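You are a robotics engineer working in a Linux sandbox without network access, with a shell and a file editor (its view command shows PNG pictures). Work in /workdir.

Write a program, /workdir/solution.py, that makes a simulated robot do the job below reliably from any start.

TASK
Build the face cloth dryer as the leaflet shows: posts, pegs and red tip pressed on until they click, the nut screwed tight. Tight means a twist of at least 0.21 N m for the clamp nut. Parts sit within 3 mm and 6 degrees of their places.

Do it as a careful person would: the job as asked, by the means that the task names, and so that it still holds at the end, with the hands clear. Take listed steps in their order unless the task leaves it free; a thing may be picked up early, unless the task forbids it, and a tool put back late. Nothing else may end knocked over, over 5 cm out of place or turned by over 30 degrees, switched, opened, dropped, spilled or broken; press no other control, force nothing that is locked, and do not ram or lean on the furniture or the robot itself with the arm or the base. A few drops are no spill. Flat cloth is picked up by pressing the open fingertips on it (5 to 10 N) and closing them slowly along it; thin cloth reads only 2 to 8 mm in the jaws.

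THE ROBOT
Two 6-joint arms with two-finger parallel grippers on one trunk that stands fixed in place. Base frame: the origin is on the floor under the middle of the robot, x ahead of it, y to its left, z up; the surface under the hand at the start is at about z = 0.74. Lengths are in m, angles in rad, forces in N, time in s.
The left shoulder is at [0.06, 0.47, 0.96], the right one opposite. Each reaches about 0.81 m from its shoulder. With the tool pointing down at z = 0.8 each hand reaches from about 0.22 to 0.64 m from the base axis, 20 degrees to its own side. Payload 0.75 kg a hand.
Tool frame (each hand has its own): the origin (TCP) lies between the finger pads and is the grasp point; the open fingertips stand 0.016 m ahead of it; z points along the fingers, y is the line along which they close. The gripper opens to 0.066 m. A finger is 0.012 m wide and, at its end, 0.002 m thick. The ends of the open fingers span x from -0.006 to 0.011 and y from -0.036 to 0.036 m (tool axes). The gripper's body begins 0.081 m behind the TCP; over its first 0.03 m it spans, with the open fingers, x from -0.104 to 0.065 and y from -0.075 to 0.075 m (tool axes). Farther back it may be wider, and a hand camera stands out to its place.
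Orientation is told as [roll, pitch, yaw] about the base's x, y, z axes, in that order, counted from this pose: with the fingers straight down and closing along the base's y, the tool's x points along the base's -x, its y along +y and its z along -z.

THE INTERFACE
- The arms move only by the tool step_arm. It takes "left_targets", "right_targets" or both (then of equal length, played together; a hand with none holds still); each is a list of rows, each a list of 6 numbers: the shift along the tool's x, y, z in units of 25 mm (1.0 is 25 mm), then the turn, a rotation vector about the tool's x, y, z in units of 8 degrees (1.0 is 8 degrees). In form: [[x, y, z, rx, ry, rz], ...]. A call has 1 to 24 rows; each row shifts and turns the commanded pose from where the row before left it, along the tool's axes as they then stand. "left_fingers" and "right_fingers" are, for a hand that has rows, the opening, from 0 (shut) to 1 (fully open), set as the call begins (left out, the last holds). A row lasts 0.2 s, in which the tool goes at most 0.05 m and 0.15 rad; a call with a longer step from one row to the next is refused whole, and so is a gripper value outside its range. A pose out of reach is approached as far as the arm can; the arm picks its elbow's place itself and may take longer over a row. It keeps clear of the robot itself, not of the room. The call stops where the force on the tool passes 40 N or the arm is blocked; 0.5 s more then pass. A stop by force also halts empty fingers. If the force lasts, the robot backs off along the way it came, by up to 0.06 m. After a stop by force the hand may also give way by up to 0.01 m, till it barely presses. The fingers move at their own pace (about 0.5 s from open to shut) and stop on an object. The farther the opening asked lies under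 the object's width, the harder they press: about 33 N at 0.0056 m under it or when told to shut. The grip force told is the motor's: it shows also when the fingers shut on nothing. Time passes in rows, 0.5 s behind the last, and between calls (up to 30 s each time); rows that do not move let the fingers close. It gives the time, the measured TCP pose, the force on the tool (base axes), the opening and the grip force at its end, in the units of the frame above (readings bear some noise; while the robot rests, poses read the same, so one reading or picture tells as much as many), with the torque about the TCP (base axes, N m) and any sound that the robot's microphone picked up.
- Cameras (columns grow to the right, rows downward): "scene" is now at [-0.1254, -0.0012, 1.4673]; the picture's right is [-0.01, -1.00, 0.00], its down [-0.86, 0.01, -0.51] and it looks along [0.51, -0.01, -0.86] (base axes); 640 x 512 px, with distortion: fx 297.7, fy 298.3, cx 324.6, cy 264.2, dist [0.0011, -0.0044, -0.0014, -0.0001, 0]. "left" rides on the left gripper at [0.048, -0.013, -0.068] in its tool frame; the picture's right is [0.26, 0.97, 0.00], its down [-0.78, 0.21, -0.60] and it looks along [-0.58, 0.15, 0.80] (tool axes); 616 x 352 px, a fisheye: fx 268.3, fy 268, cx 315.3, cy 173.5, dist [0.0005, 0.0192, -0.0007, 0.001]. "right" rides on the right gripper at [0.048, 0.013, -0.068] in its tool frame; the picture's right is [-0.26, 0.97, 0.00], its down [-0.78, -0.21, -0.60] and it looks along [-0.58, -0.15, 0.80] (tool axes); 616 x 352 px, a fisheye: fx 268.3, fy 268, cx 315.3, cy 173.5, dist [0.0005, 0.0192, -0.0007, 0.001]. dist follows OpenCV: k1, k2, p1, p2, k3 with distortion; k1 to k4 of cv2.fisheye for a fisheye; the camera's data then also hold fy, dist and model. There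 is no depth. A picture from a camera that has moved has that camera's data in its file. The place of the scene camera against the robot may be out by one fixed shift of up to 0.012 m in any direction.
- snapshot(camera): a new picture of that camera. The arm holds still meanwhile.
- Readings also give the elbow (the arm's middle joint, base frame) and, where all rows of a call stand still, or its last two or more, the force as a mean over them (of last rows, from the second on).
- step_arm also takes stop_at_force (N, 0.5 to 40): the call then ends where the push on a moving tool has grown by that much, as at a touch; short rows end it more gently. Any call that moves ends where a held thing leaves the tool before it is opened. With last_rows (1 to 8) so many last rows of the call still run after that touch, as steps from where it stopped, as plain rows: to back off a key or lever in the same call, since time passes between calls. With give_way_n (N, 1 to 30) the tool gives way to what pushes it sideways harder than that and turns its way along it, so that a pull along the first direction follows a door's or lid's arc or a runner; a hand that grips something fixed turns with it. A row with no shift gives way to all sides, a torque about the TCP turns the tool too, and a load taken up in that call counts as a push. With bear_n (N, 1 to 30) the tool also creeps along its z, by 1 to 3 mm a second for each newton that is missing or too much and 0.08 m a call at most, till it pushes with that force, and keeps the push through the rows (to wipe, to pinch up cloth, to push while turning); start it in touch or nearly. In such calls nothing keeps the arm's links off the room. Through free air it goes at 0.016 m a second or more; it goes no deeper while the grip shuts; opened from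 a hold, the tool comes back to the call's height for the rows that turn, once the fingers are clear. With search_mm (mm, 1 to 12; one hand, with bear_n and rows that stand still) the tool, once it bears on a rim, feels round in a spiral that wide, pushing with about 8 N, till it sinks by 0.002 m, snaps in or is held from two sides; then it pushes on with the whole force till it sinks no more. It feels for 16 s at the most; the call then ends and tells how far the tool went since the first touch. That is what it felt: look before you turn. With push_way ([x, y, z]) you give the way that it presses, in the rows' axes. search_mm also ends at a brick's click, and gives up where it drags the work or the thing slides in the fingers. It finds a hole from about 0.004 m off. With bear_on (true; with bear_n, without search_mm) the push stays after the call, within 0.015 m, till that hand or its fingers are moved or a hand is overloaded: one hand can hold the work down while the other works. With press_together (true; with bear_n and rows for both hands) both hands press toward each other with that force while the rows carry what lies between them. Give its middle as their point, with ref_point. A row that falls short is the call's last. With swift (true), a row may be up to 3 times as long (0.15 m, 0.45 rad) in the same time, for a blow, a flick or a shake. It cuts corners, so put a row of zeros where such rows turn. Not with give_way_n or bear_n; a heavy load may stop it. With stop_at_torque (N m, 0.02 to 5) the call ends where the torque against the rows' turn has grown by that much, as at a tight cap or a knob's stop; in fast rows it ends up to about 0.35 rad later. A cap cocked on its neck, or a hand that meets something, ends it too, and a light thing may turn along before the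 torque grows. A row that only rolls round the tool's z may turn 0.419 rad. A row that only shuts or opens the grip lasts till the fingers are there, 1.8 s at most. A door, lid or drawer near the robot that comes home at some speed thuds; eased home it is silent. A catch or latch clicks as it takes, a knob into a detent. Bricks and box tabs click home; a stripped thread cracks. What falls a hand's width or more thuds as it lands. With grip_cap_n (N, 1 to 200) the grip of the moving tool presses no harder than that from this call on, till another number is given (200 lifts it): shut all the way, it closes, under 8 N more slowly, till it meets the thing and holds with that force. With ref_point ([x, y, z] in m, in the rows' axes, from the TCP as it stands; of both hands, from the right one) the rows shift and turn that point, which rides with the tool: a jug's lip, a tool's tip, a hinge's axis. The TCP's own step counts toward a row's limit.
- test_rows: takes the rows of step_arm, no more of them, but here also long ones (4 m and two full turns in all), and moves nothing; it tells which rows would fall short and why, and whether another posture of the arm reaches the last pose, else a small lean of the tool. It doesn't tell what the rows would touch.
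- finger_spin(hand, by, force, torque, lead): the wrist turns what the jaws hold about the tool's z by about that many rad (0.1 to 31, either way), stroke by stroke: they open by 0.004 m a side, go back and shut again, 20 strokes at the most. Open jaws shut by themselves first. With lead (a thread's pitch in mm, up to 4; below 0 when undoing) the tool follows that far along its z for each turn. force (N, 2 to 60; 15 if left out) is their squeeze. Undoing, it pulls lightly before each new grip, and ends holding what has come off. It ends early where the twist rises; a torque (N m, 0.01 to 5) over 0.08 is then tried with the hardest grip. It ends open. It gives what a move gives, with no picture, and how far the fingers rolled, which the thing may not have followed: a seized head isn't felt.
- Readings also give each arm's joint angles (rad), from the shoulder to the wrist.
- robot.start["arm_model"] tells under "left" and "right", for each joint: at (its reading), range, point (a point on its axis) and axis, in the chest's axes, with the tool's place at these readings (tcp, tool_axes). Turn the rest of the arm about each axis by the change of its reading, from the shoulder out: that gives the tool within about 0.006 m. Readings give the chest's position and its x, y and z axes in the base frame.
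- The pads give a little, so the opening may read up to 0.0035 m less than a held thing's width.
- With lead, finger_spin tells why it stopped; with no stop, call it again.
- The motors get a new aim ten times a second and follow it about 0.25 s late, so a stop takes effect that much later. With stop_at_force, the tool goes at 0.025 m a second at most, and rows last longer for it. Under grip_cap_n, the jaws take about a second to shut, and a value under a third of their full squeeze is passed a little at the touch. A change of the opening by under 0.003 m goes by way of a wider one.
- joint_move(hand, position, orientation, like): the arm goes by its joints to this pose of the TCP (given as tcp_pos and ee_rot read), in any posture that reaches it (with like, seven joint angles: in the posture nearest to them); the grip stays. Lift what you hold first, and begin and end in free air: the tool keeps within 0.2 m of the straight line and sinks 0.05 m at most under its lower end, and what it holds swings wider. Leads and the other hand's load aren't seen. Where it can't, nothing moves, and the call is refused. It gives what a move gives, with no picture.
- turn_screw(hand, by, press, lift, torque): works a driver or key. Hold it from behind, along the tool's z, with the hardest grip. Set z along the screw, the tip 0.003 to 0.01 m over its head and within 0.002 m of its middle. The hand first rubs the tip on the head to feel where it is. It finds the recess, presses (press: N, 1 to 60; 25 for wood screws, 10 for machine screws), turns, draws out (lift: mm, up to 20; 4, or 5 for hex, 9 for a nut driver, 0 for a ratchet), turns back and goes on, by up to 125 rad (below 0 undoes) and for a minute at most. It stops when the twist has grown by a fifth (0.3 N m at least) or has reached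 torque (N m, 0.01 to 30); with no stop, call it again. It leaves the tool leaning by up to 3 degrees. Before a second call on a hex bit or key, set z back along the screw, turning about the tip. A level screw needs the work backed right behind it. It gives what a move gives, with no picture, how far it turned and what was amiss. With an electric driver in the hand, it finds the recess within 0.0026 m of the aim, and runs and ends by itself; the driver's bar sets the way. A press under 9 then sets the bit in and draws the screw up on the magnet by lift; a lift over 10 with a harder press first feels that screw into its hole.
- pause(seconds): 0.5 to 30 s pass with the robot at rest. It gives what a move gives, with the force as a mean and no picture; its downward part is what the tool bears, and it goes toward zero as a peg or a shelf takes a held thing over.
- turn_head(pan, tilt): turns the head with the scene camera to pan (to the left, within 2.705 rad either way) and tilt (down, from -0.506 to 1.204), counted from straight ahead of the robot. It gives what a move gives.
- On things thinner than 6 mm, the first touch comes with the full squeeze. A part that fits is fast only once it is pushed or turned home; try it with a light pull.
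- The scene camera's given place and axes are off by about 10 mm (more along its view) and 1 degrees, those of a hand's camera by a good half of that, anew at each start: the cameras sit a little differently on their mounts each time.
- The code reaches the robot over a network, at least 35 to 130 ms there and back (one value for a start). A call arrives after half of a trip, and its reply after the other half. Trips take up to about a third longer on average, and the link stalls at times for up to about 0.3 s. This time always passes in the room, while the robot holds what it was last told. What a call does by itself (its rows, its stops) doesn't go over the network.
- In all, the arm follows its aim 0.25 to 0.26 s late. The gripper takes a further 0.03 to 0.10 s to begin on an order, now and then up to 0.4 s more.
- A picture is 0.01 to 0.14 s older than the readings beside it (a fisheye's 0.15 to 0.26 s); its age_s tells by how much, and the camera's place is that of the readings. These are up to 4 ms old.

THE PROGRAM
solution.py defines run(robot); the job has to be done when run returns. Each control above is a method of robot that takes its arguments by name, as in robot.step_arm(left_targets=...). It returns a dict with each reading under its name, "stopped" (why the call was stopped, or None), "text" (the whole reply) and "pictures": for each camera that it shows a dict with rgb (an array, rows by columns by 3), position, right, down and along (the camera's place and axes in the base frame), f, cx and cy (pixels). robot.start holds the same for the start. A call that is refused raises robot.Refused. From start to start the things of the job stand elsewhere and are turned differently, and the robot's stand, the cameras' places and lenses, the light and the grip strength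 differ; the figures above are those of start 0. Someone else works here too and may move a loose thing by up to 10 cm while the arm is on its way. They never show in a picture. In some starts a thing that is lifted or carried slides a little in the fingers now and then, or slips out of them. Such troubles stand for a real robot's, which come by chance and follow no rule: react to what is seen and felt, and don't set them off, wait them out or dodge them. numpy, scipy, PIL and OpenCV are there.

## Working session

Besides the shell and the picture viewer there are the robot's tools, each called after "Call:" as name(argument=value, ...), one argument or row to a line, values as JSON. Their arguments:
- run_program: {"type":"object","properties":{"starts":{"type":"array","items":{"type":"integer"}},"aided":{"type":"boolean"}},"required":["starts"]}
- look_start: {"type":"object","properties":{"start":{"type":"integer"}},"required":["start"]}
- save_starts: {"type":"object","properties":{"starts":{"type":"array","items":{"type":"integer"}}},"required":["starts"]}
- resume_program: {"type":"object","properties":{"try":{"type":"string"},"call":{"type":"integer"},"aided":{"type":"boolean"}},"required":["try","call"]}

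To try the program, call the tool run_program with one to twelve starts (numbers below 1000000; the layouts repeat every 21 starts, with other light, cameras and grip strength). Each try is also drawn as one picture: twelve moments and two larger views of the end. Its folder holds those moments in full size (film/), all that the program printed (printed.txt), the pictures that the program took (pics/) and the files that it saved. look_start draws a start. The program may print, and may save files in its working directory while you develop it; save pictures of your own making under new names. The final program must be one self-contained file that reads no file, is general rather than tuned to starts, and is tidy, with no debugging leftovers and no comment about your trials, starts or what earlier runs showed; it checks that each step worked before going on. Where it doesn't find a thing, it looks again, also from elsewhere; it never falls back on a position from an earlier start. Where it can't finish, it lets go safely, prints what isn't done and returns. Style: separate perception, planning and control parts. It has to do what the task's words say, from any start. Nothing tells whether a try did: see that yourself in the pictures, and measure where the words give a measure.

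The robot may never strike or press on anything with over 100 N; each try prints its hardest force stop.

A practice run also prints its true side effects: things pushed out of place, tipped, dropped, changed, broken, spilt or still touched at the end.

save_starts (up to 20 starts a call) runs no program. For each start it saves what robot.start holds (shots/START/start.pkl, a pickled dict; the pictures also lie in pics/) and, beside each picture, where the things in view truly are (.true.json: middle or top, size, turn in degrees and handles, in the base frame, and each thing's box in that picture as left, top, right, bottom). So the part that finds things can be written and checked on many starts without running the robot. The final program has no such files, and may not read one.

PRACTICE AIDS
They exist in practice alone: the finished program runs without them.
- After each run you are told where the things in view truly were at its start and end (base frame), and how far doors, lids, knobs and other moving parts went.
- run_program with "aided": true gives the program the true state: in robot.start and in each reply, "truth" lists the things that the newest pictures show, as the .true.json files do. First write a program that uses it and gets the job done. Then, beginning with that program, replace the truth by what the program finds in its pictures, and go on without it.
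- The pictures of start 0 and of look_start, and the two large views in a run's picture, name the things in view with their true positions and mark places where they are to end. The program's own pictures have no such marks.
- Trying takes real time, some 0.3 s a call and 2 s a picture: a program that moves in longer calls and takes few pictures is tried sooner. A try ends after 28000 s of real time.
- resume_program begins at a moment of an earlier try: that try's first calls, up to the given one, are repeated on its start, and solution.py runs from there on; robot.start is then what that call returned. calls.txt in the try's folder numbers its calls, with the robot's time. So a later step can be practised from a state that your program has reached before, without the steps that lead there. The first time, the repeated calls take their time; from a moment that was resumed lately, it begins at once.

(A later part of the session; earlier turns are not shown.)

View /workdir/v/a.png

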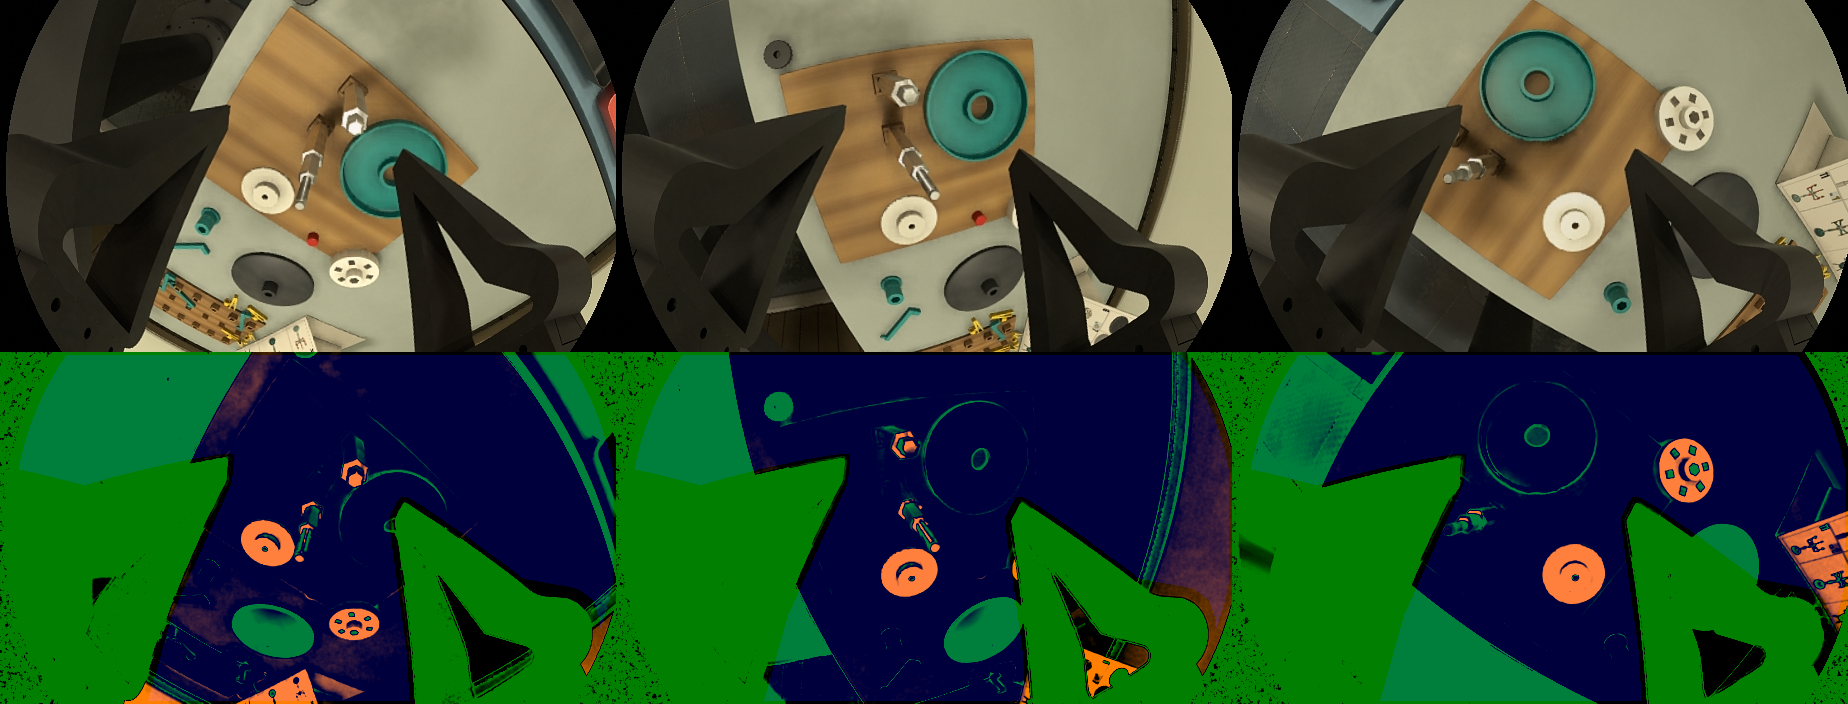

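```bash
cd /workdir && ls -la . src dev runs && wc -l src/*.py
```

```text
.:
total 44
drwxr-xr-x  9 agent agent 4096 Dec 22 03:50 .
drwxr-xr-x 22 root  root  4096 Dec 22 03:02 ..
drwxr-xr-x  3 agent agent 4096 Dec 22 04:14 dev
drwxr-xr-x  2 agent agent 4096 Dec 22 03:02 pics
drwxr-xr-x 15 agent agent 4096 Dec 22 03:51 runs
drwxr-xr-x 22 agent agent 4096 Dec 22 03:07 shots
-rw-r--r--  1 agent agent 1925 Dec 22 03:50 solution.py
drwxr-xr-x  2 agent agent 4096 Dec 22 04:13 src
drwxr-xr-x  3 agent agent 4096 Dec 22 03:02 start0
drwxr-xr-x  2 agent agent 4096 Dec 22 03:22 v

dev:
total 652
drwxr-xr-x 3 agent agent   4096 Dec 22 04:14 .
drwxr-xr-x 9 agent agent   4096 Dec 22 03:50 ..
drwxr-xr-x 2 agent agent   4096 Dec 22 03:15 __pycache__
-rw-r--r-- 1 agent agent   2615 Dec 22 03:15 arm0.py
-rw-r--r-- 1 agent agent 177168 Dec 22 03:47 cal0.pkl
-rw-r--r-- 1 agent agent 177092 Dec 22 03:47 cal21.pkl
-rw-r--r-- 1 agent agent 176947 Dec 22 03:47 cal42.pkl
-rw-r--r-- 1 agent agent   4573 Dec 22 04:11 core.py
-rw-r--r-- 1 agent agent   6108 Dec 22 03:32 fit0.py
-rw-r--r-- 1 agent agent   3621 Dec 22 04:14 found0.pkl
-rw-r--r-- 1 agent agent   1171 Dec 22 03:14 kin0.py
-rw-r--r-- 1 agent agent   1480 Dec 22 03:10 lib0.py
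-rw-r--r-- 1 agent agent    549 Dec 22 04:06 rig0.pkl
-rw-r--r-- 1 agent agent    549 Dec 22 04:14 rig0b.pkl
-rw-r--r-- 1 agent agent   3769 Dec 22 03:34 shapes0.py
-rw-r--r-- 1 agent agent   1162 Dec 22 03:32 t1.py
-rw-r--r-- 1 agent agent   1300 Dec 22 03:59 t10.py
-rw-r--r-- 1 agent agent    956 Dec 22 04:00 t11.py
-rw-r--r-- 1 agent agent   1486 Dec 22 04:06 t12.py
-rw-r--r-- 1 agent agent   1964 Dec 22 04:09 t13.py
-rw-r--r-- 1 agent agent   1096 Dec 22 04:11 t14.py
-rw-r--r-- 1 agent agent   2001 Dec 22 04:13 t15.py
-rw-r--r-- 1 agent agent    809 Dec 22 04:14 t16.py
-rw-r--r-- 1 agent agent    745 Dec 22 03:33 t2.py
-rw-r--r-- 1 agent agent   2236 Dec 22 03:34 t3.py
-rw-r--r-- 1 agent agent    981 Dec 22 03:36 t4.py
-rw-r--r-- 1 agent agent   1478 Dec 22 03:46 t5.py
-rw-r--r-- 1 agent agent   1661 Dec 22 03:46 t6.py
-rw-r--r-- 1 agent agent    822 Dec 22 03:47 t7.py
-rw-r--r-- 1 agent agent   2071 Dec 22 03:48 t8.py
-rw-r--r-- 1 agent agent    832 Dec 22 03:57 t9.py
-rw-r--r-- 1 agent agent   1050 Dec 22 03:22 view.py

runs:
total 60
drwxr-xr-x 15 agent agent 4096 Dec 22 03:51 .
drwxr-xr-x  9 agent agent 4096 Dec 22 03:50 ..
drwxr-xr-x  3 agent agent 4096 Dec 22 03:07 002_start1
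drwxr-xr-x  4 agent agent 4096 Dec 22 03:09 003_start0
drwxr-xr-x  4 agent agent 4096 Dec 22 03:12 004_start0
drwxr-xr-x  4 agent agent 4096 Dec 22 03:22 005_start0
drwxr-xr-x  4 agent agent 4096 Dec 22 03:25 006_start0
drwxr-xr-x  4 agent agent 4096 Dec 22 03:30 007_start0
drwxr-xr-x  4 agent agent 4096 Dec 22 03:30 007_start1
drwxr-xr-x  4 agent agent 4096 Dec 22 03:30 007_start2
drwxr-xr-x  4 agent agent 4096 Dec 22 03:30 007_start3
drwxr-xr-x  4 agent agent 4096 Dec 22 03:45 008_start0
drwxr-xr-x  4 agent agent 4096 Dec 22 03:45 008_start21
drwxr-xr-x  4 agent agent 4096 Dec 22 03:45 008_start42
drwxr-xr-x  4 agent agent 4096 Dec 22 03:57 009_start0

src:
total 68
drwxr-xr-x 2 agent agent  4096 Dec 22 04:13 .
drwxr-xr-x 9 agent agent  4096 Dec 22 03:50 ..
-rw-r--r-- 1 agent agent 13229 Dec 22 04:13 a_geometry.py
-rw-r--r-- 1 agent agent  3277 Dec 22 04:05 b_kinematics.py
-rw-r--r-- 1 agent agent  5053 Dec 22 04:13 c_shapes.py
-rw-r--r-- 1 agent agent 18581 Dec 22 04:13 d_vision.py
-rw-r--r-- 1 agent agent 10229 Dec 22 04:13 e_search.py
  319 src/a_geometry.py
   71 src/b_kinematics.py
  150 src/c_shapes.py
  360 src/d_vision.py
  193 src/e_search.py
 1093 total
```

```bash
cd /workdir && cat src/a_geometry.py src/b_kinematics.py
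```

```text
from functools import cached_property

import cv2
import numpy as np
from scipy.linalg import block_diag
from scipy.spatial import ConvexHull, cKDTree
from scipy.spatial.transform import Rotation

MM = 1e-3
DEG = np.pi / 180
EX, EY, EZ = np.eye(3)


# ======================================================================
# Geometry: rigid frames are 4 x 4 matrices
# ======================================================================

def unit(v):
    v = np.asarray(v, float)
    return v / np.maximum(np.linalg.norm(v, axis=-1, keepdims=True), 1e-12)


def rot(vector):
    """The rotation matrix of a rotation vector."""
    return cv2.Rodrigues(np.asarray(vector, float))[0]


def rotvec(R):
    """The rotation vector of a rotation matrix."""
    axis = np.array([R[2, 1] - R[1, 2], R[0, 2] - R[2, 0], R[1, 0] - R[0, 1]]) / 2
    sine, cosine = np.linalg.norm(axis), (np.trace(R) - 1) / 2
    if sine < 1e-6:
        return axis if cosine > 0 else cv2.Rodrigues(np.ascontiguousarray(R))[0].ravel()
    return axis / sine * np.arctan2(sine, cosine)


def rx(a):
    c, s = np.cos(a), np.sin(a)
    return np.array([[1, 0, 0], [0, c, -s], [0, s, c]])


def ry(a):
    c, s = np.cos(a), np.sin(a)
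    return np.array([[c, 0, s], [0, 1, 0], [-s, 0, c]])


def rz(a):
    c, s = np.cos(a), np.sin(a)
    return np.array([[c, -s, 0], [s, c, 0], [0, 0, 1]])


def frame(R=None, p=None):
    T = np.eye(4)
    if R is not None:
        T[:3, :3] = R
    if p is not None:
        T[:3, 3] = p
    return T


def shift(x=0.0, y=0.0, z=0.0):
    return frame(p=(x, y, z))


def inv(T):
    return frame(T[:3, :3].T, -T[:3, :3].T @ T[:3, 3])


def apply(T, points):
    return np.asarray(points) @ T[:3, :3].T + T[:3, 3]


def nudge(T, twist):
    """T shifted by twist[:3] and turned about its own origin by twist[3:], in outer axes."""
    return frame(rot(twist[3:]) @ T[:3, :3], T[:3, 3] + twist[:3])


def offset(A, B):
    """The twist that nudges B onto A."""
    return np.concatenate([A[:3, 3] - B[:3, 3], rotvec(A[:3, :3] @ B[:3, :3].T)])


def raised(T, height):
    return shift(z=height) @ T


def wrap(angle, period=2 * np.pi):
    return (angle + period / 2) % period - period / 2


def heading(v):
    return np.arctan2(v[1], v[0])


def angle_between(a, b):
    return np.arccos(np.clip(unit(a) @ unit(b), -1, 1))


def turn_onto(a, b):
    """The least rotation that takes direction a onto direction b."""
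    axis = np.cross(a, b)
    if np.linalg.norm(axis) < 1e-9:
        axis = np.cross(a, np.eye(3)[np.argmin(np.abs(a))])
    return rot(unit(axis) * angle_between(a, b))


def regular(corners, radius, phase=0.0):
    a = phase + 2 * np.pi * np.arange(corners) / corners
    return radius * np.stack([np.cos(a), np.sin(a)], 1)


def hexagon(across_flats):
    """A hexagon with a flat facing +x."""
    return regular(6, across_flats / np.sqrt(3), np.pi / 6)


def rectangle(x0, x1, y0, y1):
    return np.array([[x0, y0], [x1, y0], [x1, y1], [x0, y1]], float)


def thinned(points, spacing):
    """The points in their order, without those that lie too near an earlier one."""
    tree, free = cKDTree(points), np.ones(len(points), bool)
    kept = []
    for i in range(len(points)):
        if free[i]:
            kept.append(i)
            free[tree.query_ball_point(points[i], spacing)] = False
    return points[kept]


class Shape:
    """A rigid body as convex solids and as samples along its edges. It is built in mm."""

    def __init__(self, spacing=1.5, symmetry=1):
        """symmetry: how many turns about its z look alike; 0 for a round thing."""
        self.spacing, self.symmetry = spacing, symmetry
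        self.corners = []
        self.planes = []
        self._samples = []

    def _add(self, at, centre, tangent, first, second, fillet, kind):
        """kind: 0 an edge between two faces, 1 a hole's rim, 2 and 3 the flanks of a cylinder."""
        centre = np.atleast_2d(centre)
        R = at[:3, :3]
        columns = [apply(at, centre) * MM]
        columns += [np.broadcast_to(v, centre.shape) @ R.T for v in (tangent, first, second)]
        columns += [np.full((len(centre), 1), value) for value in (fillet * MM, kind)]
        self._samples.append(np.hstack(columns))

    def _count(self, length):
        return max(2, int(round(length / self.spacing)))

    def edge(self, a, b, first, second, fillet=0.0, kind=0, at=np.eye(4)):
        a, b, first, second = np.array(a, float), np.array(b, float), unit(first), unit(second)
        n = self._count(np.linalg.norm(b - a))
        along = (np.arange(n)[:, None] + 0.75) / (n + 0.5)
        inward = fillet * (first + second) / (1 + first @ second)
        self._add(at, a + along * (b - a) - inward, unit(b - a), first, second, fillet, kind)

    def solid(self, corners, at=np.eye(4)):
        corners = apply(at, corners) * MM
        self.corners.append(corners)
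        self.planes.append(np.unique(ConvexHull(corners).equations.round(7), axis=0))

    def prism(self, polygon, z0, z1, fillet=0.0, rims=(-1, 1), at=np.eye(4)):
        """An upright prism over a convex anticlockwise polygon."""
        ahead = np.roll(polygon, -1, 0)
        normals = unit(np.c_[(ahead - polygon)[:, ::-1] * [1, -1], np.zeros(len(polygon))])
        for i, (a, b) in enumerate(zip(polygon, ahead)):
            self.edge([*a, z0], [*a, z1], normals[i - 1], normals[i], fillet, at=at)
            for way in rims:
                z = z1 if way > 0 else z0
                self.edge([*a, z], [*b, z], way * EZ, normals[i], fillet, at=at)
        self.solid([[*p, z] for p in polygon for z in (z0, z1)], at)

    def loft(self, sections, at=np.eye(4)):
        """A tapering bar through level rectangles (z, x0, x1, y0, y1), with the edges of its first end."""
        rings = [np.c_[rectangle(*section[1:]), np.full(4, section[0])] for section in sections]
        sides = np.array([-EY, EX, EY, -EX])
        for a, b in zip(rings, rings[1:]):
            faces = unit(np.cross(np.roll(a, -1, 0) - a, b - a))
            faces *= np.sign((faces * sides).sum(1, keepdims=True))
            for i in range(4):
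                self.edge(a[i], b[i], faces[i - 1], faces[i], at=at)
                if a is rings[0]:
                    self.edge(a[i], a[(i + 1) % 4], EZ * np.sign(a[0, 2] - b[0, 2]), faces[i], at=at)
            self.solid(np.vstack([a, b]), at)

    def block(self, x0, x1, y0, y1, z0, z1):
        self.solid([[*p, z] for p in rectangle(x0, x1, y0, y1) for z in (z0, z1)])

    def circle(self, radius, z, way, fillet=0.0, hole=False, at=np.eye(4)):
        n = max(12, self._count(2 * np.pi * radius))
        out = np.c_[regular(n, 1.0), np.zeros(n)]
        centre = out * (radius - fillet) + EZ * (z - way * fillet)
        self._add(at, centre, np.cross(EZ, out), way * EZ, -out if hole else out, fillet, int(hole))

    def cylinder(self, radius, z0, z1, fillet=0.0, rims=(-1, 1), filled=True, at=np.eye(4)):
        for way in rims:
            self.circle(radius, z1 if way > 0 else z0, way, fillet, at=at)
        n = self._count(z1 - z0)
        axis = EZ * (z0 + (z1 - z0) * (np.arange(n)[:, None] + 0.75) / (n + 0.5))
        for kind in (2, 3):
            self._add(at, axis, EZ, EX, EX, radius, kind)
        if filled:
            ring = regular(16 if radius < 20 else 28, radius)
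            self.solid([[*p, z] for p in ring for z in (z0, z1)], at)

    def opening(self, polygon, z, way=1, at=np.eye(4)):
        """The rim of a polygonal hole in a level face."""
        for a, b in zip(polygon, np.roll(polygon, -1, 0)):
            self.edge([*a, z], [*b, z], way * EZ, [a[1] - b[1], b[0] - a[0], 0], kind=1, at=at)

    def done(self):
        rows = np.vstack(self._samples)
        self.centre, self.tangent, self.first, self.second = (rows[:, i:i + 3] for i in (0, 3, 6, 9))
        self.fillet, self.kind = rows[:, 12], rows[:, 13].astype(int)
        every = np.vstack(self.corners)
        self.low, self.high = every.min(0), every.max(0)
        self.middle = (self.low + self.high) / 2
        self.radius = np.linalg.norm(every - self.middle, axis=1).max()
        self.all_planes = np.vstack(self.planes)
        self.starts = np.cumsum([0] + [len(p) for p in self.planes[:-1]])
        return self

    def skins(self, spacing):
        """For each solid, points about this far apart all over its surface."""
        skins = []
        for corners, planes in zip(self.corners, self.planes):
            points = []
            for a, b, c in corners[ConvexHull(corners).simplices]:
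                n = int(max(np.linalg.norm([b - a, c - b, a - c], axis=1)) / spacing * 2) + 1
                u, v = np.array([(i, j) for i in range(n + 1) for j in range(n + 1 - i)]).T / n
                points.append(a + u[:, None] * (b - a) + v[:, None] * (c - a))
            points = np.vstack(points)
            on_faces = (points @ planes[:, :3].T + planes[:, 3] > -1e-6).sum(1)
            skins.append(thinned(points[np.argsort(-on_faces, kind="stable")], 0.8 * spacing))
        return skins

    @cached_property
    def coarse_skins(self):
        return self.skins(max(3 * MM, self.radius / 7))

    @cached_property
    def probes(self):
        """Points just inside the shape and points well outside it, counted from its middle."""
        rng = np.random.default_rng(0)
        inner = []
        for skin in self.skins(max(2 * MM, self.radius / 20)):
            towards = skin.mean(0) - skin
            skin = skin + unit(towards) * np.minimum(1.5 * MM, np.linalg.norm(towards, axis=1, keepdims=True))
            inner.append(skin[rng.permutation(len(skin))[:max(2, int(2.5 * len(skin) ** 0.5 / len(self.corners) ** 0.3))]])
        gap = 3.5 * MM + self.radius / 20
        around = rng.uniform(self.low - 2 * gap, self.high + 2 * gap, (4000, 3))
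        shell = around[np.abs(self.distance(around) - gap) < 1 * MM][:40]
        return np.vstack(inner) - self.middle, shell - self.middle

    @cached_property
    def rests(self):
        """Rotations in which it may rest: upright first, then on the widest faces of its hull."""
        hull = ConvexHull(np.vstack(self.corners))
        a, b, c = hull.points[hull.simplices].transpose(1, 0, 2)
        downs = [-EZ]
        for i in np.argsort(-np.linalg.norm(np.cross(b - a, c - a), axis=1)):
            if len(downs) < 8 and all(angle_between(hull.equations[i, :3], down) > 0.45 for down in downs):
                downs.append(hull.equations[i, :3])
        return np.array([turn_onto(down, -EZ) for down in downs])

    @cached_property
    def turn_scale(self):
        """For each axis, the turn that moves the far corners by one metre."""
        half = (self.high - self.low) / 2
        return 1 / np.sqrt((half ** 2).sum() - half ** 2)

    @cached_property
    def least_shadow(self):
        x, y, z = np.sort(self.high - self.low)
        return min(x * y, ConvexHull(np.vstack(self.corners)).volume / z * 2)

    @property
    def trial_turns(self):
        return np.arange(3) * np.pi / 9 if self.symmetry == 6 else [0.0]

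    def differs(self, A, B):
        """Whether two poses put the shape in clearly different places."""
        if np.linalg.norm(apply(A, self.middle) - apply(B, self.middle)) > 5 * MM:
            return True
        return (np.linalg.norm(offset(A, B)[3:]) if self.symmetry == 1 else angle_between(A[:3, 2], B[:3, 2])) > 0.4

    def hides(self, points, eye, margin=-0.25 * MM):
        """Which points the solids, grown by the margin, hide from the eye."""
        normals, depth = self.all_planes[:, :3], self.all_planes[:, 3] - margin
        at_point, at_eye = points @ normals.T + depth, normals @ eye + depth
        slope = at_eye - at_point
        crossing = -at_point / np.where(np.abs(slope) < 1e-12, 1e-12, slope)
        enter = np.maximum.reduceat(np.where(slope < 0, crossing, 0.0), self.starts, axis=1)
        leave = np.minimum.reduceat(np.where(slope >= 0, crossing, 1.0), self.starts, axis=1)
        return (np.maximum(enter, 0) < np.minimum(leave, 1)).any(1)

    def distance(self, points):
        """A lower bound of each point's distance from the solids; below 0 inside."""
        heights = points @ self.all_planes[:, :3].T + self.all_planes[:, 3]
        return np.maximum.reduceat(heights, self.starts, axis=1).min(1)

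    def edges_from(self, eye):
        """All samples as seen from the eye: points, outward ways, and which are seen, on the outline."""
        sight = unit(eye - self.centre)
        faces_a = np.einsum("ij,ij->i", self.first, sight)
        faces_b = np.einsum("ij,ij->i", self.second, sight)
        across = unit(np.cross(self.tangent, sight))
        between = unit(self.first + self.second)
        flank, rim = self.kind >= 2, self.kind == 1
        side = np.where(flank, 5 - 2 * self.kind, np.sign(np.einsum("ij,ij->i", across, between)))
        outline = flank | ((faces_a > 0) != (faces_b > 0))
        seen = np.where(rim, faces_a > 0.08, flank | (faces_a > 0) | (faces_b > 0))
        outward = np.where((outline & ~rim)[:, None], across * side[:, None], between)
        points = self.centre + outward * self.fillet[:, None]
        return points, np.where(rim[:, None], self.second, outward), seen, outline & ~rim


# ======================================================================
# Kinematics of one arm
# ======================================================================

def _turns(axis, angles):
    """Rotations about a coordinate axis (1 is y, 2 is z), one for each angle."""
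    i, j = ((2, 0), (0, 1))[axis - 1]
    R = np.zeros((len(angles), 3, 3))
    R[:, axis, axis] = 1
    R[:, i, i] = R[:, j, j] = np.cos(angles)
    R[:, j, i] = np.sin(angles)
    R[:, i, j] = -R[:, j, i]
    return R


class Chain:
    """Waist, shoulder, elbow, forearm roll, wrist pitch and wrist roll."""

    UPPER = np.array([0.05955, 0.0, 0.3])
    FORE, HAND = 0.2997, 0.1995
    LOW = np.array([-3.05, -1.81, 0.035, -3.05, -1.83, -3.05])
    HIGH = np.array([3.05, 1.22, 3.10, 3.05, 2.19, 3.05])

    def __init__(self, shoulder):
        self.shoulder = np.array(shoulder, float)

    def links(self, q):
        """Elbows, wrists and tool frames for rows of joint angles."""
        q = np.atleast_2d(q)
        R = _turns(2, q[:, 0]) @ _turns(1, q[:, 1])
        elbow = self.shoulder + R @ self.UPPER
        R = R @ _turns(1, q[:, 2])
        wrist = elbow + R[:, :, 2] * self.FORE
        T = np.tile(np.eye(4), (len(q), 1, 1))
        T[:, :3, :3] = R @ _turns(2, q[:, 3]) @ _turns(1, q[:, 4]) @ _turns(2, q[:, 5])
        T[:, :3, 3] = wrist + T[:, :3, 2] * self.HAND
        return elbow, wrist, T

    def tool(self, q):
        return self.links(q)[2][0]

    def jacobian(self, q):
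        """How the tool's twist, in base axes, follows the joints."""
        elbow, wrist, T = (x[0] for x in self.links(q))
        side, fore = rz(q[0])[:, 1], unit(wrist - elbow)
        axes = np.array([EZ, side, side, fore, rot(fore * q[3]) @ side, T[:3, 2]])
        pivots = np.array([self.shoulder, self.shoulder, elbow, wrist, wrist, wrist])
        return np.vstack([np.cross(axes, T[:3, 3] - pivots).T, axes.T])

    def solve(self, T):
        """Both wrist postures for each tool frame, (n, 2, 6); not a number where out of reach."""
        T = np.reshape(T, (-1, 4, 4))
        way = T[:, :3, 3] - T[:, :3, 2] * self.HAND - self.shoulder
        upper, crook = np.linalg.norm(self.UPPER), np.arctan2(self.UPPER[0], self.UPPER[2])
        cosine = ((way ** 2).sum(1) - upper ** 2 - self.FORE ** 2) / (2 * upper * self.FORE)
        bend = np.where(np.abs(cosine) < 1, np.arccos(np.clip(cosine, -1, 1)), np.nan)
        waist = np.arctan2(way[:, 1], way[:, 0])
        lean = np.arctan2(np.hypot(way[:, 0], way[:, 1]), way[:, 2]) - crook
        lean = lean - np.arctan2(self.FORE * np.sin(bend), upper + self.FORE * np.cos(bend))
        M = (_turns(2, waist) @ _turns(1, lean + bend + crook)).transpose(0, 2, 1) @ T[:, :3, :3]
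        postures = [[waist, lean, bend + crook, np.arctan2(s * M[:, 1, 2], s * M[:, 0, 2]),
                     s * np.arccos(np.clip(M[:, 2, 2], -1, 1)), np.arctan2(s * M[:, 2, 1], -s * M[:, 2, 0])]
                    for s in (1, -1)]
        return np.array(postures).transpose(2, 0, 1)

    def nearest(self, T, q):
        """The posture for one tool frame that is nearest to q, unwrapped; limits are not heeded."""
        steps = wrap(self.solve(T)[0] - q)
        return q + steps[np.argmin(np.nan_to_num(np.abs(steps).sum(1), nan=1e9))]
```

```bash
cd /workdir && cat src/c_shapes.py src/e_search.py
```

```text
# ======================================================================
# Shapes of the parts, of their trays and of the gripper (in mm)
# ======================================================================

def foot_shape(thick=10, boss=14.7, hole=13.5):
    s = Shape(1.5, symmetry=6)
    s.cylinder(boss, thick, 36, 0.3)
    s.opening(hexagon(hole), 36)
    s.spacing = 4
    s.cylinder(85, 0, thick, 0.5)
    return s.done()


def dish_shape(wall=2.7, floor=5.9, collar=20.3, hole=15.4):
    s = Shape(2, symmetry=0)
    s.cylinder(collar, floor, 18)
    s.circle(hole, 18, 1, hole=True)
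    s.spacing = 4
    s.cylinder(70, 0, 18, filled=False)
    s.circle(70 - wall, 18, 1, hole=True)
    s.solid([[*p, z] for p in regular(28, 70) for z in (0, floor)])
    ring = regular(20, 1.0)
    for a, b in zip(ring, np.roll(ring, -1, 0)):
        s.solid([[*(p * r), z] for p in (a, b) for r in (70.9 - wall, 70) for z in (0, 18)])
    return s.done()


def coupler_shape(flange=4.5, body=13.4, hole=13.4):
    s = Shape(1.2, symmetry=6)
    s.cylinder(18, 0, flange, 0.4)
    s.cylinder(body, flange, 38, 0.4)
    s.opening(hexagon(hole), 38)
    return s.done()


def hub_shape(face=20, boss=14, hole=14.4, out=28.1, long=11.35, wide=10.35):
    s = Shape(1.5, symmetry=6)
    s.cylinder(boss, face, 36)
    s.opening(hexagon(hole), 36)
    for k in range(6):
        s.opening(rectangle(out - long / 2, out + long / 2, -wide / 2, wide / 2), face, at=frame(rz(k * np.pi / 3)))
    s.spacing = 2.5
    s.cylinder(42, 0, face)
    return s.done()


def cover_shape(disc=2.5, cap=18.2, hole=4.3):
    s = Shape(1.5, symmetry=0)
    s.cylinder(cap, disc, 16)
    s.circle(hole, 16, 1, hole=True)
    s.spacing = 2.5
    s.cylinder(40, 0, disc)
    return s.done()


def nut_shape(r=16, h=12, hole=4):
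    s = Shape(1.2, symmetry=0)
    s.cylinder(r, 0, h)
    s.circle(hole, h, 1, hole=True)
    return s.done()


def tip_shape(r=8, h=16):
    s = Shape(1.0, symmetry=0)
    s.cylinder(r, 0, h, 0.6)
    return s.done()


def arm_shape(h=10, w=10, tl=11, td=16, pr=3.1, ph=11, px=95.2, end=100.5, f=0.5):
    s = Shape(1.2)
    s.prism(rectangle(-tl / 2, tl / 2, -w / 2, w / 2), -td, 0, f, rims=(-1,))
    s.cylinder(pr, h, h + ph, 0.5, rims=(1,), at=shift(px))
    s.spacing = 2.5
    s.prism(rectangle(-tl / 2, end, -w / 2, w / 2), 0, h, f)
    return s.done()


def peg_shape(xb=16.4, top=28.5, L=64, w=10, jaw=4.45, to=7.6, ti=4.7, mi=2.5, ch=14, r=7.4):
    s = Shape(1.3)
    s.cylinder(r, 0, ch, 0.7)
    s.circle(3.3, 0, -1, hole=True)
    s.spacing = 1.8
    bottom, pivot = top - L, top - L / 2
    waist = (jaw + to) / 2
    for side in (1, -1):
        tail, middle = sorted([side * ti, side * to]), sorted([side * mi, side * waist])
        s.loft([(top, *tail, -w / 2, w / 2), (pivot, *middle, -w / 2, w / 2)], at=shift(xb))
    s.loft([(bottom, -jaw, jaw, -w / 2, w / 2), (pivot, -waist, waist, -w / 2, w / 2)], at=shift(xb))
    return s.done()


def short_post_shape(lb=17, lt=16, af=13, body=19, f=0.5):
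    s = Shape(1.5, symmetry=6)
    s.prism(hexagon(af), 0, lb, f, rims=(-1,))
    s.prism(hexagon(af), 133 - lt, 133, f, rims=(1,))
    s.spacing = 2.5
    s.prism(hexagon(body), lb, 133 - lt, f)
    return s.done()


def threaded_post_shape(lb=17, zh=94.4, zt=126.4, af=14, r=4, body=19, f=0.5):
    s = Shape(1.5, symmetry=6)
    s.prism(hexagon(13), 0, lb, f, rims=(-1,))
    s.prism(hexagon(af), zh, zt, f, rims=(1,))
    s.cylinder(r, zt, 162, 0.5, rims=(1,))
    s.spacing = 2.5
    s.prism(hexagon(body), lb, zh, f)
    return s.done()


def rack_shape():
    s = Shape(3)
    for k in range(6):
        for y in (0, -186):
            s.prism(rectangle(-9.85, 9.85, -9.85, 9.85), 0, 15, at=shift(52 * k, y))
            s.opening(rectangle(-5.7, 5.7, -5.7, 5.7), 15, at=shift(52 * k, y))
        s.prism(rectangle(-7.8, 7.8, -2.8, 2.8), 0, 15, at=shift(52 * k, -85))
    s.spacing = 5
    s.prism(rectangle(-29, 288, -243.8, 23.9), -8, 0)
    return s.done()


def board_shape(x0=113, x1=204, y0=231, y1=34, half=11.7, high=15):
    s = Shape(3)
    for y in (0, -60):
        s.prism(rectangle(-half, half, -half, half), 0, high, at=shift(0, y))
    s.spacing = 5
    s.prism(rectangle(-x0, x1, -y0, y1), -8, 0)
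    return s.done()


def finger_shape(zt=16.6, a0=-1.6, a1=8.3, a2=0.07, a3=1.4, d0=-19.2, d1=17.6, d2=5, d3=22.8):
    """The finger on the tool's +y side, with its tip's inner face at y = 0."""
    s = Shape(1.0)
    s.loft([(zt, a0, a1, a2, a3), (-31, d0, d1, d2, d3)])
    s.solid([[x, y, z] for z, xs, ys in ((-31, (-19.3, 17), (5, 22.8)), (-55, (-28, 20), (7, 29)),
                                         (-73, (-25, 20), (5, 32))) for x in xs for y in ys])
    bump = np.vstack([regular(12, 10.0) + [19, -48], [[17, -30]]])
    s.solid([[x, y, z] for x, z in bump for y in (6, 23 if z > -35 else 27.5)])
    return s.done()


FINGER = finger_shape()
FINGER_SKINS = FINGER.skins(3 * MM)


def finger_frames(opening):
    return shift(y=opening / 2), shift(y=-opening / 2) @ np.diag([1.0, -1, 1, 1])


# ======================================================================
# Perception: finding things in pictures
# ======================================================================

def grid(low, high, spacing):
    axes = [np.arange(a, b + spacing / 2, spacing) for a, b in zip(low, high)]
    return np.stack(np.meshgrid(*axes, indexing="ij"), -1)


def rotations(vectors):
    return Rotation.from_rotvec(vectors).as_matrix()


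def balance_white(rig, pictures, table):
    """Set the rig's white to the shade of the bare table."""
    points = grid([0.3, -0.55, table], [0.8, 0.55, table], 8 * MM).reshape(-1, 3)
    shades = []
    for picture in pictures:
        pixels = picture.project(points)
        shades.append(picture.lookup(picture.rgb, pixels[picture.lookup(picture.clear, pixels)]) + 4.0)
    shades = np.vstack(shades)
    tint = np.log(shades[:, [0, 2]] / shades[:, 1:2])
    plain = (np.abs(tint - [-0.05, -0.1]) < [0.35, 0.25]).all(1)
    plain &= shades[:, 1] > 0.6 * np.percentile(shades[plain, 1], 80)
    rig.white = np.median(shades[plain], 0)
    for picture in pictures:
        picture.refresh()


def covered(picture, bodies, grow=2):
    """The mask of all that these bodies take up in the picture."""
    mask = np.zeros(picture.clear.shape, np.uint8)
    to_camera = inv(picture.pose)
    for body in bodies:
        for skin in body.shape.coarse_skins:
            seen = apply(to_camera @ body.pose, skin)
            seen = seen[seen[:, 2] > 0.1 * np.linalg.norm(seen, axis=1)]
            if len(seen) > 2:
                cv2.fillConvexPoly(mask, cv2.convexHull(picture.pixels(seen).round().astype(np.int32)), 1)
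    return cv2.dilate(mask, np.ones((2 * grow + 1,) * 2, np.uint8)) > 0


def find_boards(picture, table, size=(317 * MM, 266 * MM), cell=4 * MM):
    """Frames at the middles of the two wooden boards, the left one first; None if not both show."""
    peaks = []
    plane = grid([-0.45, -0.9, 0], [0.45, 0.9, 0], cell)[:, :, 0]
    inner, outer = (tuple(int((side + grown) / cell) | 1 for side in size[::-1]) for grown in (0, 0.04))
    for yaw in np.arange(-30, 31, 1.5) * DEG:
        points = apply(frame(rz(yaw), (0.55, 0, table + 8 * MM)), plane)
        pixels = picture.project(points.reshape(-1, 3)).reshape(*plane.shape[:2], 2)
        gain = (picture.lookup(picture.colour("wood"), pixels) - picture.lookup(picture.colour("table"), pixels))
        gain = gain * picture.lookup(picture.clear, pixels)
        within, around = (cv2.boxFilter(gain, -1, box, normalize=False) for box in (inner, outer))
        score = within / np.prod(inner) - (around - within) / (np.prod(outer) - np.prod(inner))
        for _ in range(2):
            best = np.unravel_index(score.argmax(), score.shape)
            peaks.append((score[best], frame(rz(yaw), points[best])))
            score[:, max(best[1] - inner[0], 0):best[1] + inner[0]] = -1
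    peaks.sort(key=lambda peak: -peak[0])
    second = next(peak for peak in peaks if np.linalg.norm((peak[1] - peaks[0][1])[:3, 3]) > size[1])
    return sorted([peaks[0][1], second[1]], key=lambda T: -T[1, 3]) if second[0] > 0.6 else None


class Finder:
    """Finds loose things of one shape and colour in a few pictures.

    The pictures vote on which cells of space hold the colour, poses are tried against these cells,
    and the best ones are fitted to the edges in the pictures, which confirm them or not.
    """

    CELL = 1.5 * MM

    def __init__(self, pictures, known, table, rng):
        self.pictures, self.known, self.table, self.rng = pictures, list(known), table, rng

    def _votes(self, colour, points):
        shows, sees = np.zeros(len(points)), np.zeros(len(points))
        for picture, free in zip(self.pictures, self._free):
            eye = picture.pose[:3, 3]
            pixels = picture.project(points)
            weight = picture.lookup(free, pixels) * ramp(np.linalg.norm(points - eye, axis=1), 0.75, 0.3)
            sees += weight
            shows += weight * picture.lookup(picture.colour(colour), pixels)
        return (shows / (sees + 0.15)) ** 2

    def _patches(self, colour, low, high):
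        """Boxes on the table over which the colour shows, the largest first."""
        plane = grid([*low, 0], [*high, 0], 4 * MM)[:, :, 0]
        layers = [self._votes(colour, plane.reshape(-1, 3) + EZ * (self.table + height * MM)) for height in (5, 14, 26)]
        marked = (np.max(layers, 0).reshape(plane.shape[:2]) > 0.4).astype(np.uint8)
        count, labels = cv2.connectedComponents(cv2.dilate(marked, np.ones((5, 5), np.uint8)))
        patches = [plane[(labels == i) & (marked > 0)] for i in range(1, count)]
        return sorted((patch for patch in patches if len(patch) > 4), key=len, reverse=True)

    def _guesses(self, body, patch, upright):
        """The few distinct poses that best fill the patch's cells, with their scores."""
        shape, rng = body.shape, self.rng
        cell = max(self.CELL, shape.radius / 25)
        low = np.r_[patch.min(0)[:2] - 0.025, self.table - 0.025]
        cells = grid(low, np.r_[patch.max(0)[:2] + 0.025, self.table + 0.075], cell)
        filled = self._votes(body.colour, cells.reshape(-1, 3)).reshape(cells.shape[:3])
        filled[[0, -1]] = filled[:, [0, -1]] = filled[:, :, [0, -1]] = 0
        seeds = cells[(filled > 0.4) & (cells[..., 2] > self.table) & (cells[..., 2] < self.table + 0.05)]
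        if len(seeds) < 5:
            return []
        inner, shell = shape.probes
        probes = np.vstack([inner, shell])
        worth = np.r_[np.full(len(inner), 1 / len(inner)), np.full(len(shell), -0.5 / len(shell))]

        def score(R, p):
            at = probes @ R.transpose(0, 2, 1) + p[:, None]
            index = np.clip(((at - low) / cell + 0.5).astype(int), 0, np.array(filled.shape) - 1)
            lowest = at[:, :len(inner), 2].min(1) - self.table
            astray = 0.15 * ramp(lowest, -1 * MM, -8 * MM) + 0.3 * ramp(lowest, 14 * MM, 35 * MM)
            return filled[index[..., 0], index[..., 1], index[..., 2]] @ worth - astray

        count = 30000
        rests = shape.rests[:1] if upright else shape.rests
        R = rotations(rng.uniform(-np.pi, np.pi, (count, 1)) * EZ) @ rests[rng.integers(len(rests), size=count)]
        R = rotations(rng.normal(size=(count, 3)) * rng.choice([0, 0.1, 0.3], (count, 1))) @ R
        p = seeds[rng.integers(len(seeds), size=count)] - (R @ inner[rng.integers(len(inner), size=count), :, None])[..., 0]
        scores = score(R, p)
        for keep, size in ((500, 5), (350, 4), (250, 3), (180, 2), (120, 1.5), (90, 1), (70, 0.7)):
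            best = np.argsort(-scores)[:keep]
            steps = rng.normal(size=(keep, 24, 6)) * size * MM * (rng.random((keep, 24, 6)) < 0.5)
            steps[:, 0] = 0
            turns = (steps[..., 3:] * shape.turn_scale).reshape(-1, 3)
            R, p = R[best].repeat(24, 0) @ rotations(turns), p[best].repeat(24, 0) + steps[..., :3].reshape(-1, 3)
            scores = score(R, p)
            winners = scores.reshape(keep, 24).argmax(1) + 24 * np.arange(keep)
            R, p, scores = R[winners], p[winners], scores[winners]
        guesses = []
        for i in np.argsort(-scores):
            pose = frame(R[i], p[i]) @ shift(*-shape.middle)
            if scores[i] > max(0.3, scores.max() - 0.15) and all(shape.differs(pose, other) for _, other in guesses):
                guesses.append((scores[i], pose))
        return guesses[:5]

    def _confirmed(self, body, pose):
        """The guess fitted to the edges, and the share of these that the pictures confirm."""
        trial = Body(body.name, body.shape, body.colour, pose)
        pictures = best_pictures(self.pictures, trial, 4)
        poses = [pose @ frame(rz(turn)) for turn in body.shape.trial_turns]
        results = []
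        for trial.pose in poses:
            Fit(pictures, {trial: spread(4, 8)}, self.known, steady=True).run((5, 3), (2.5, 2, 1.5, 1.2))
            results.append((support(pictures, trial, self.known), trial.pose))
        (share, count), pose = max(results, key=lambda result: result[0][0])
        return share * min(1, count / 40), pose

    def find(self, bodies, low, high, upright=False, least=0.5):
        """Give poses to as many of these like bodies as show between two corners; return those."""
        waiting, found = list(bodies), []
        self._free = [p.clear & ~covered(p, [b for b in self.known if b.colour != "wood"] + p.other_hands)
                      for p in self.pictures]
        weak = []
        patches = self._patches(bodies[0].colour, low, high)
        while patches and waiting:
            patch, body = patches.pop(0), waiting[0]
            if len(patch) * (4 * MM) ** 2 < 0.25 * body.shape.least_shadow:
                continue
            tried = [(*self._confirmed(body, pose), score) for score, pose in self._guesses(body, patch, upright)]
            if not tried:
                continue
            share, pose, _ = max(tried, key=lambda trial: trial[0] + 0.5 * trial[2])
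            if share < least + 0.15:
                weak.append((share, pose))
                continue
            found.append(self._take(waiting, pose))
            rest = patch[body.shape.distance(apply(inv(pose), np.c_[patch[:, :2], np.full(len(patch), body.middle[2])])) > 6 * MM]
            if len(rest) > 4:
                patches.insert(0, rest)
        for share, pose in sorted(weak, key=lambda trial: -trial[0]):
            if waiting and share > least:
                found.append(self._take(waiting, pose))
        return found

    def _take(self, waiting, pose):
        body = waiting.pop(0)
        body.pose = pose
        self.known.append(body)
        self._free = [free & ~covered(p, [body]) for p, free in zip(self.pictures, self._free)]
        return body


def best_pictures(pictures, body, count):
    """The pictures that show most of the body, and largest."""
    points = apply(body.pose, body.shape.probes[0] + body.shape.middle)
    worth = [p.lookup(p.clear, p.project(points)).mean() ** 2 / np.linalg.norm(p.pose[:3, 3] - body.middle)
             for p in pictures]
    return [pictures[i] for i in np.argsort(worth)[::-1][:count] if worth[i] > 0]
```

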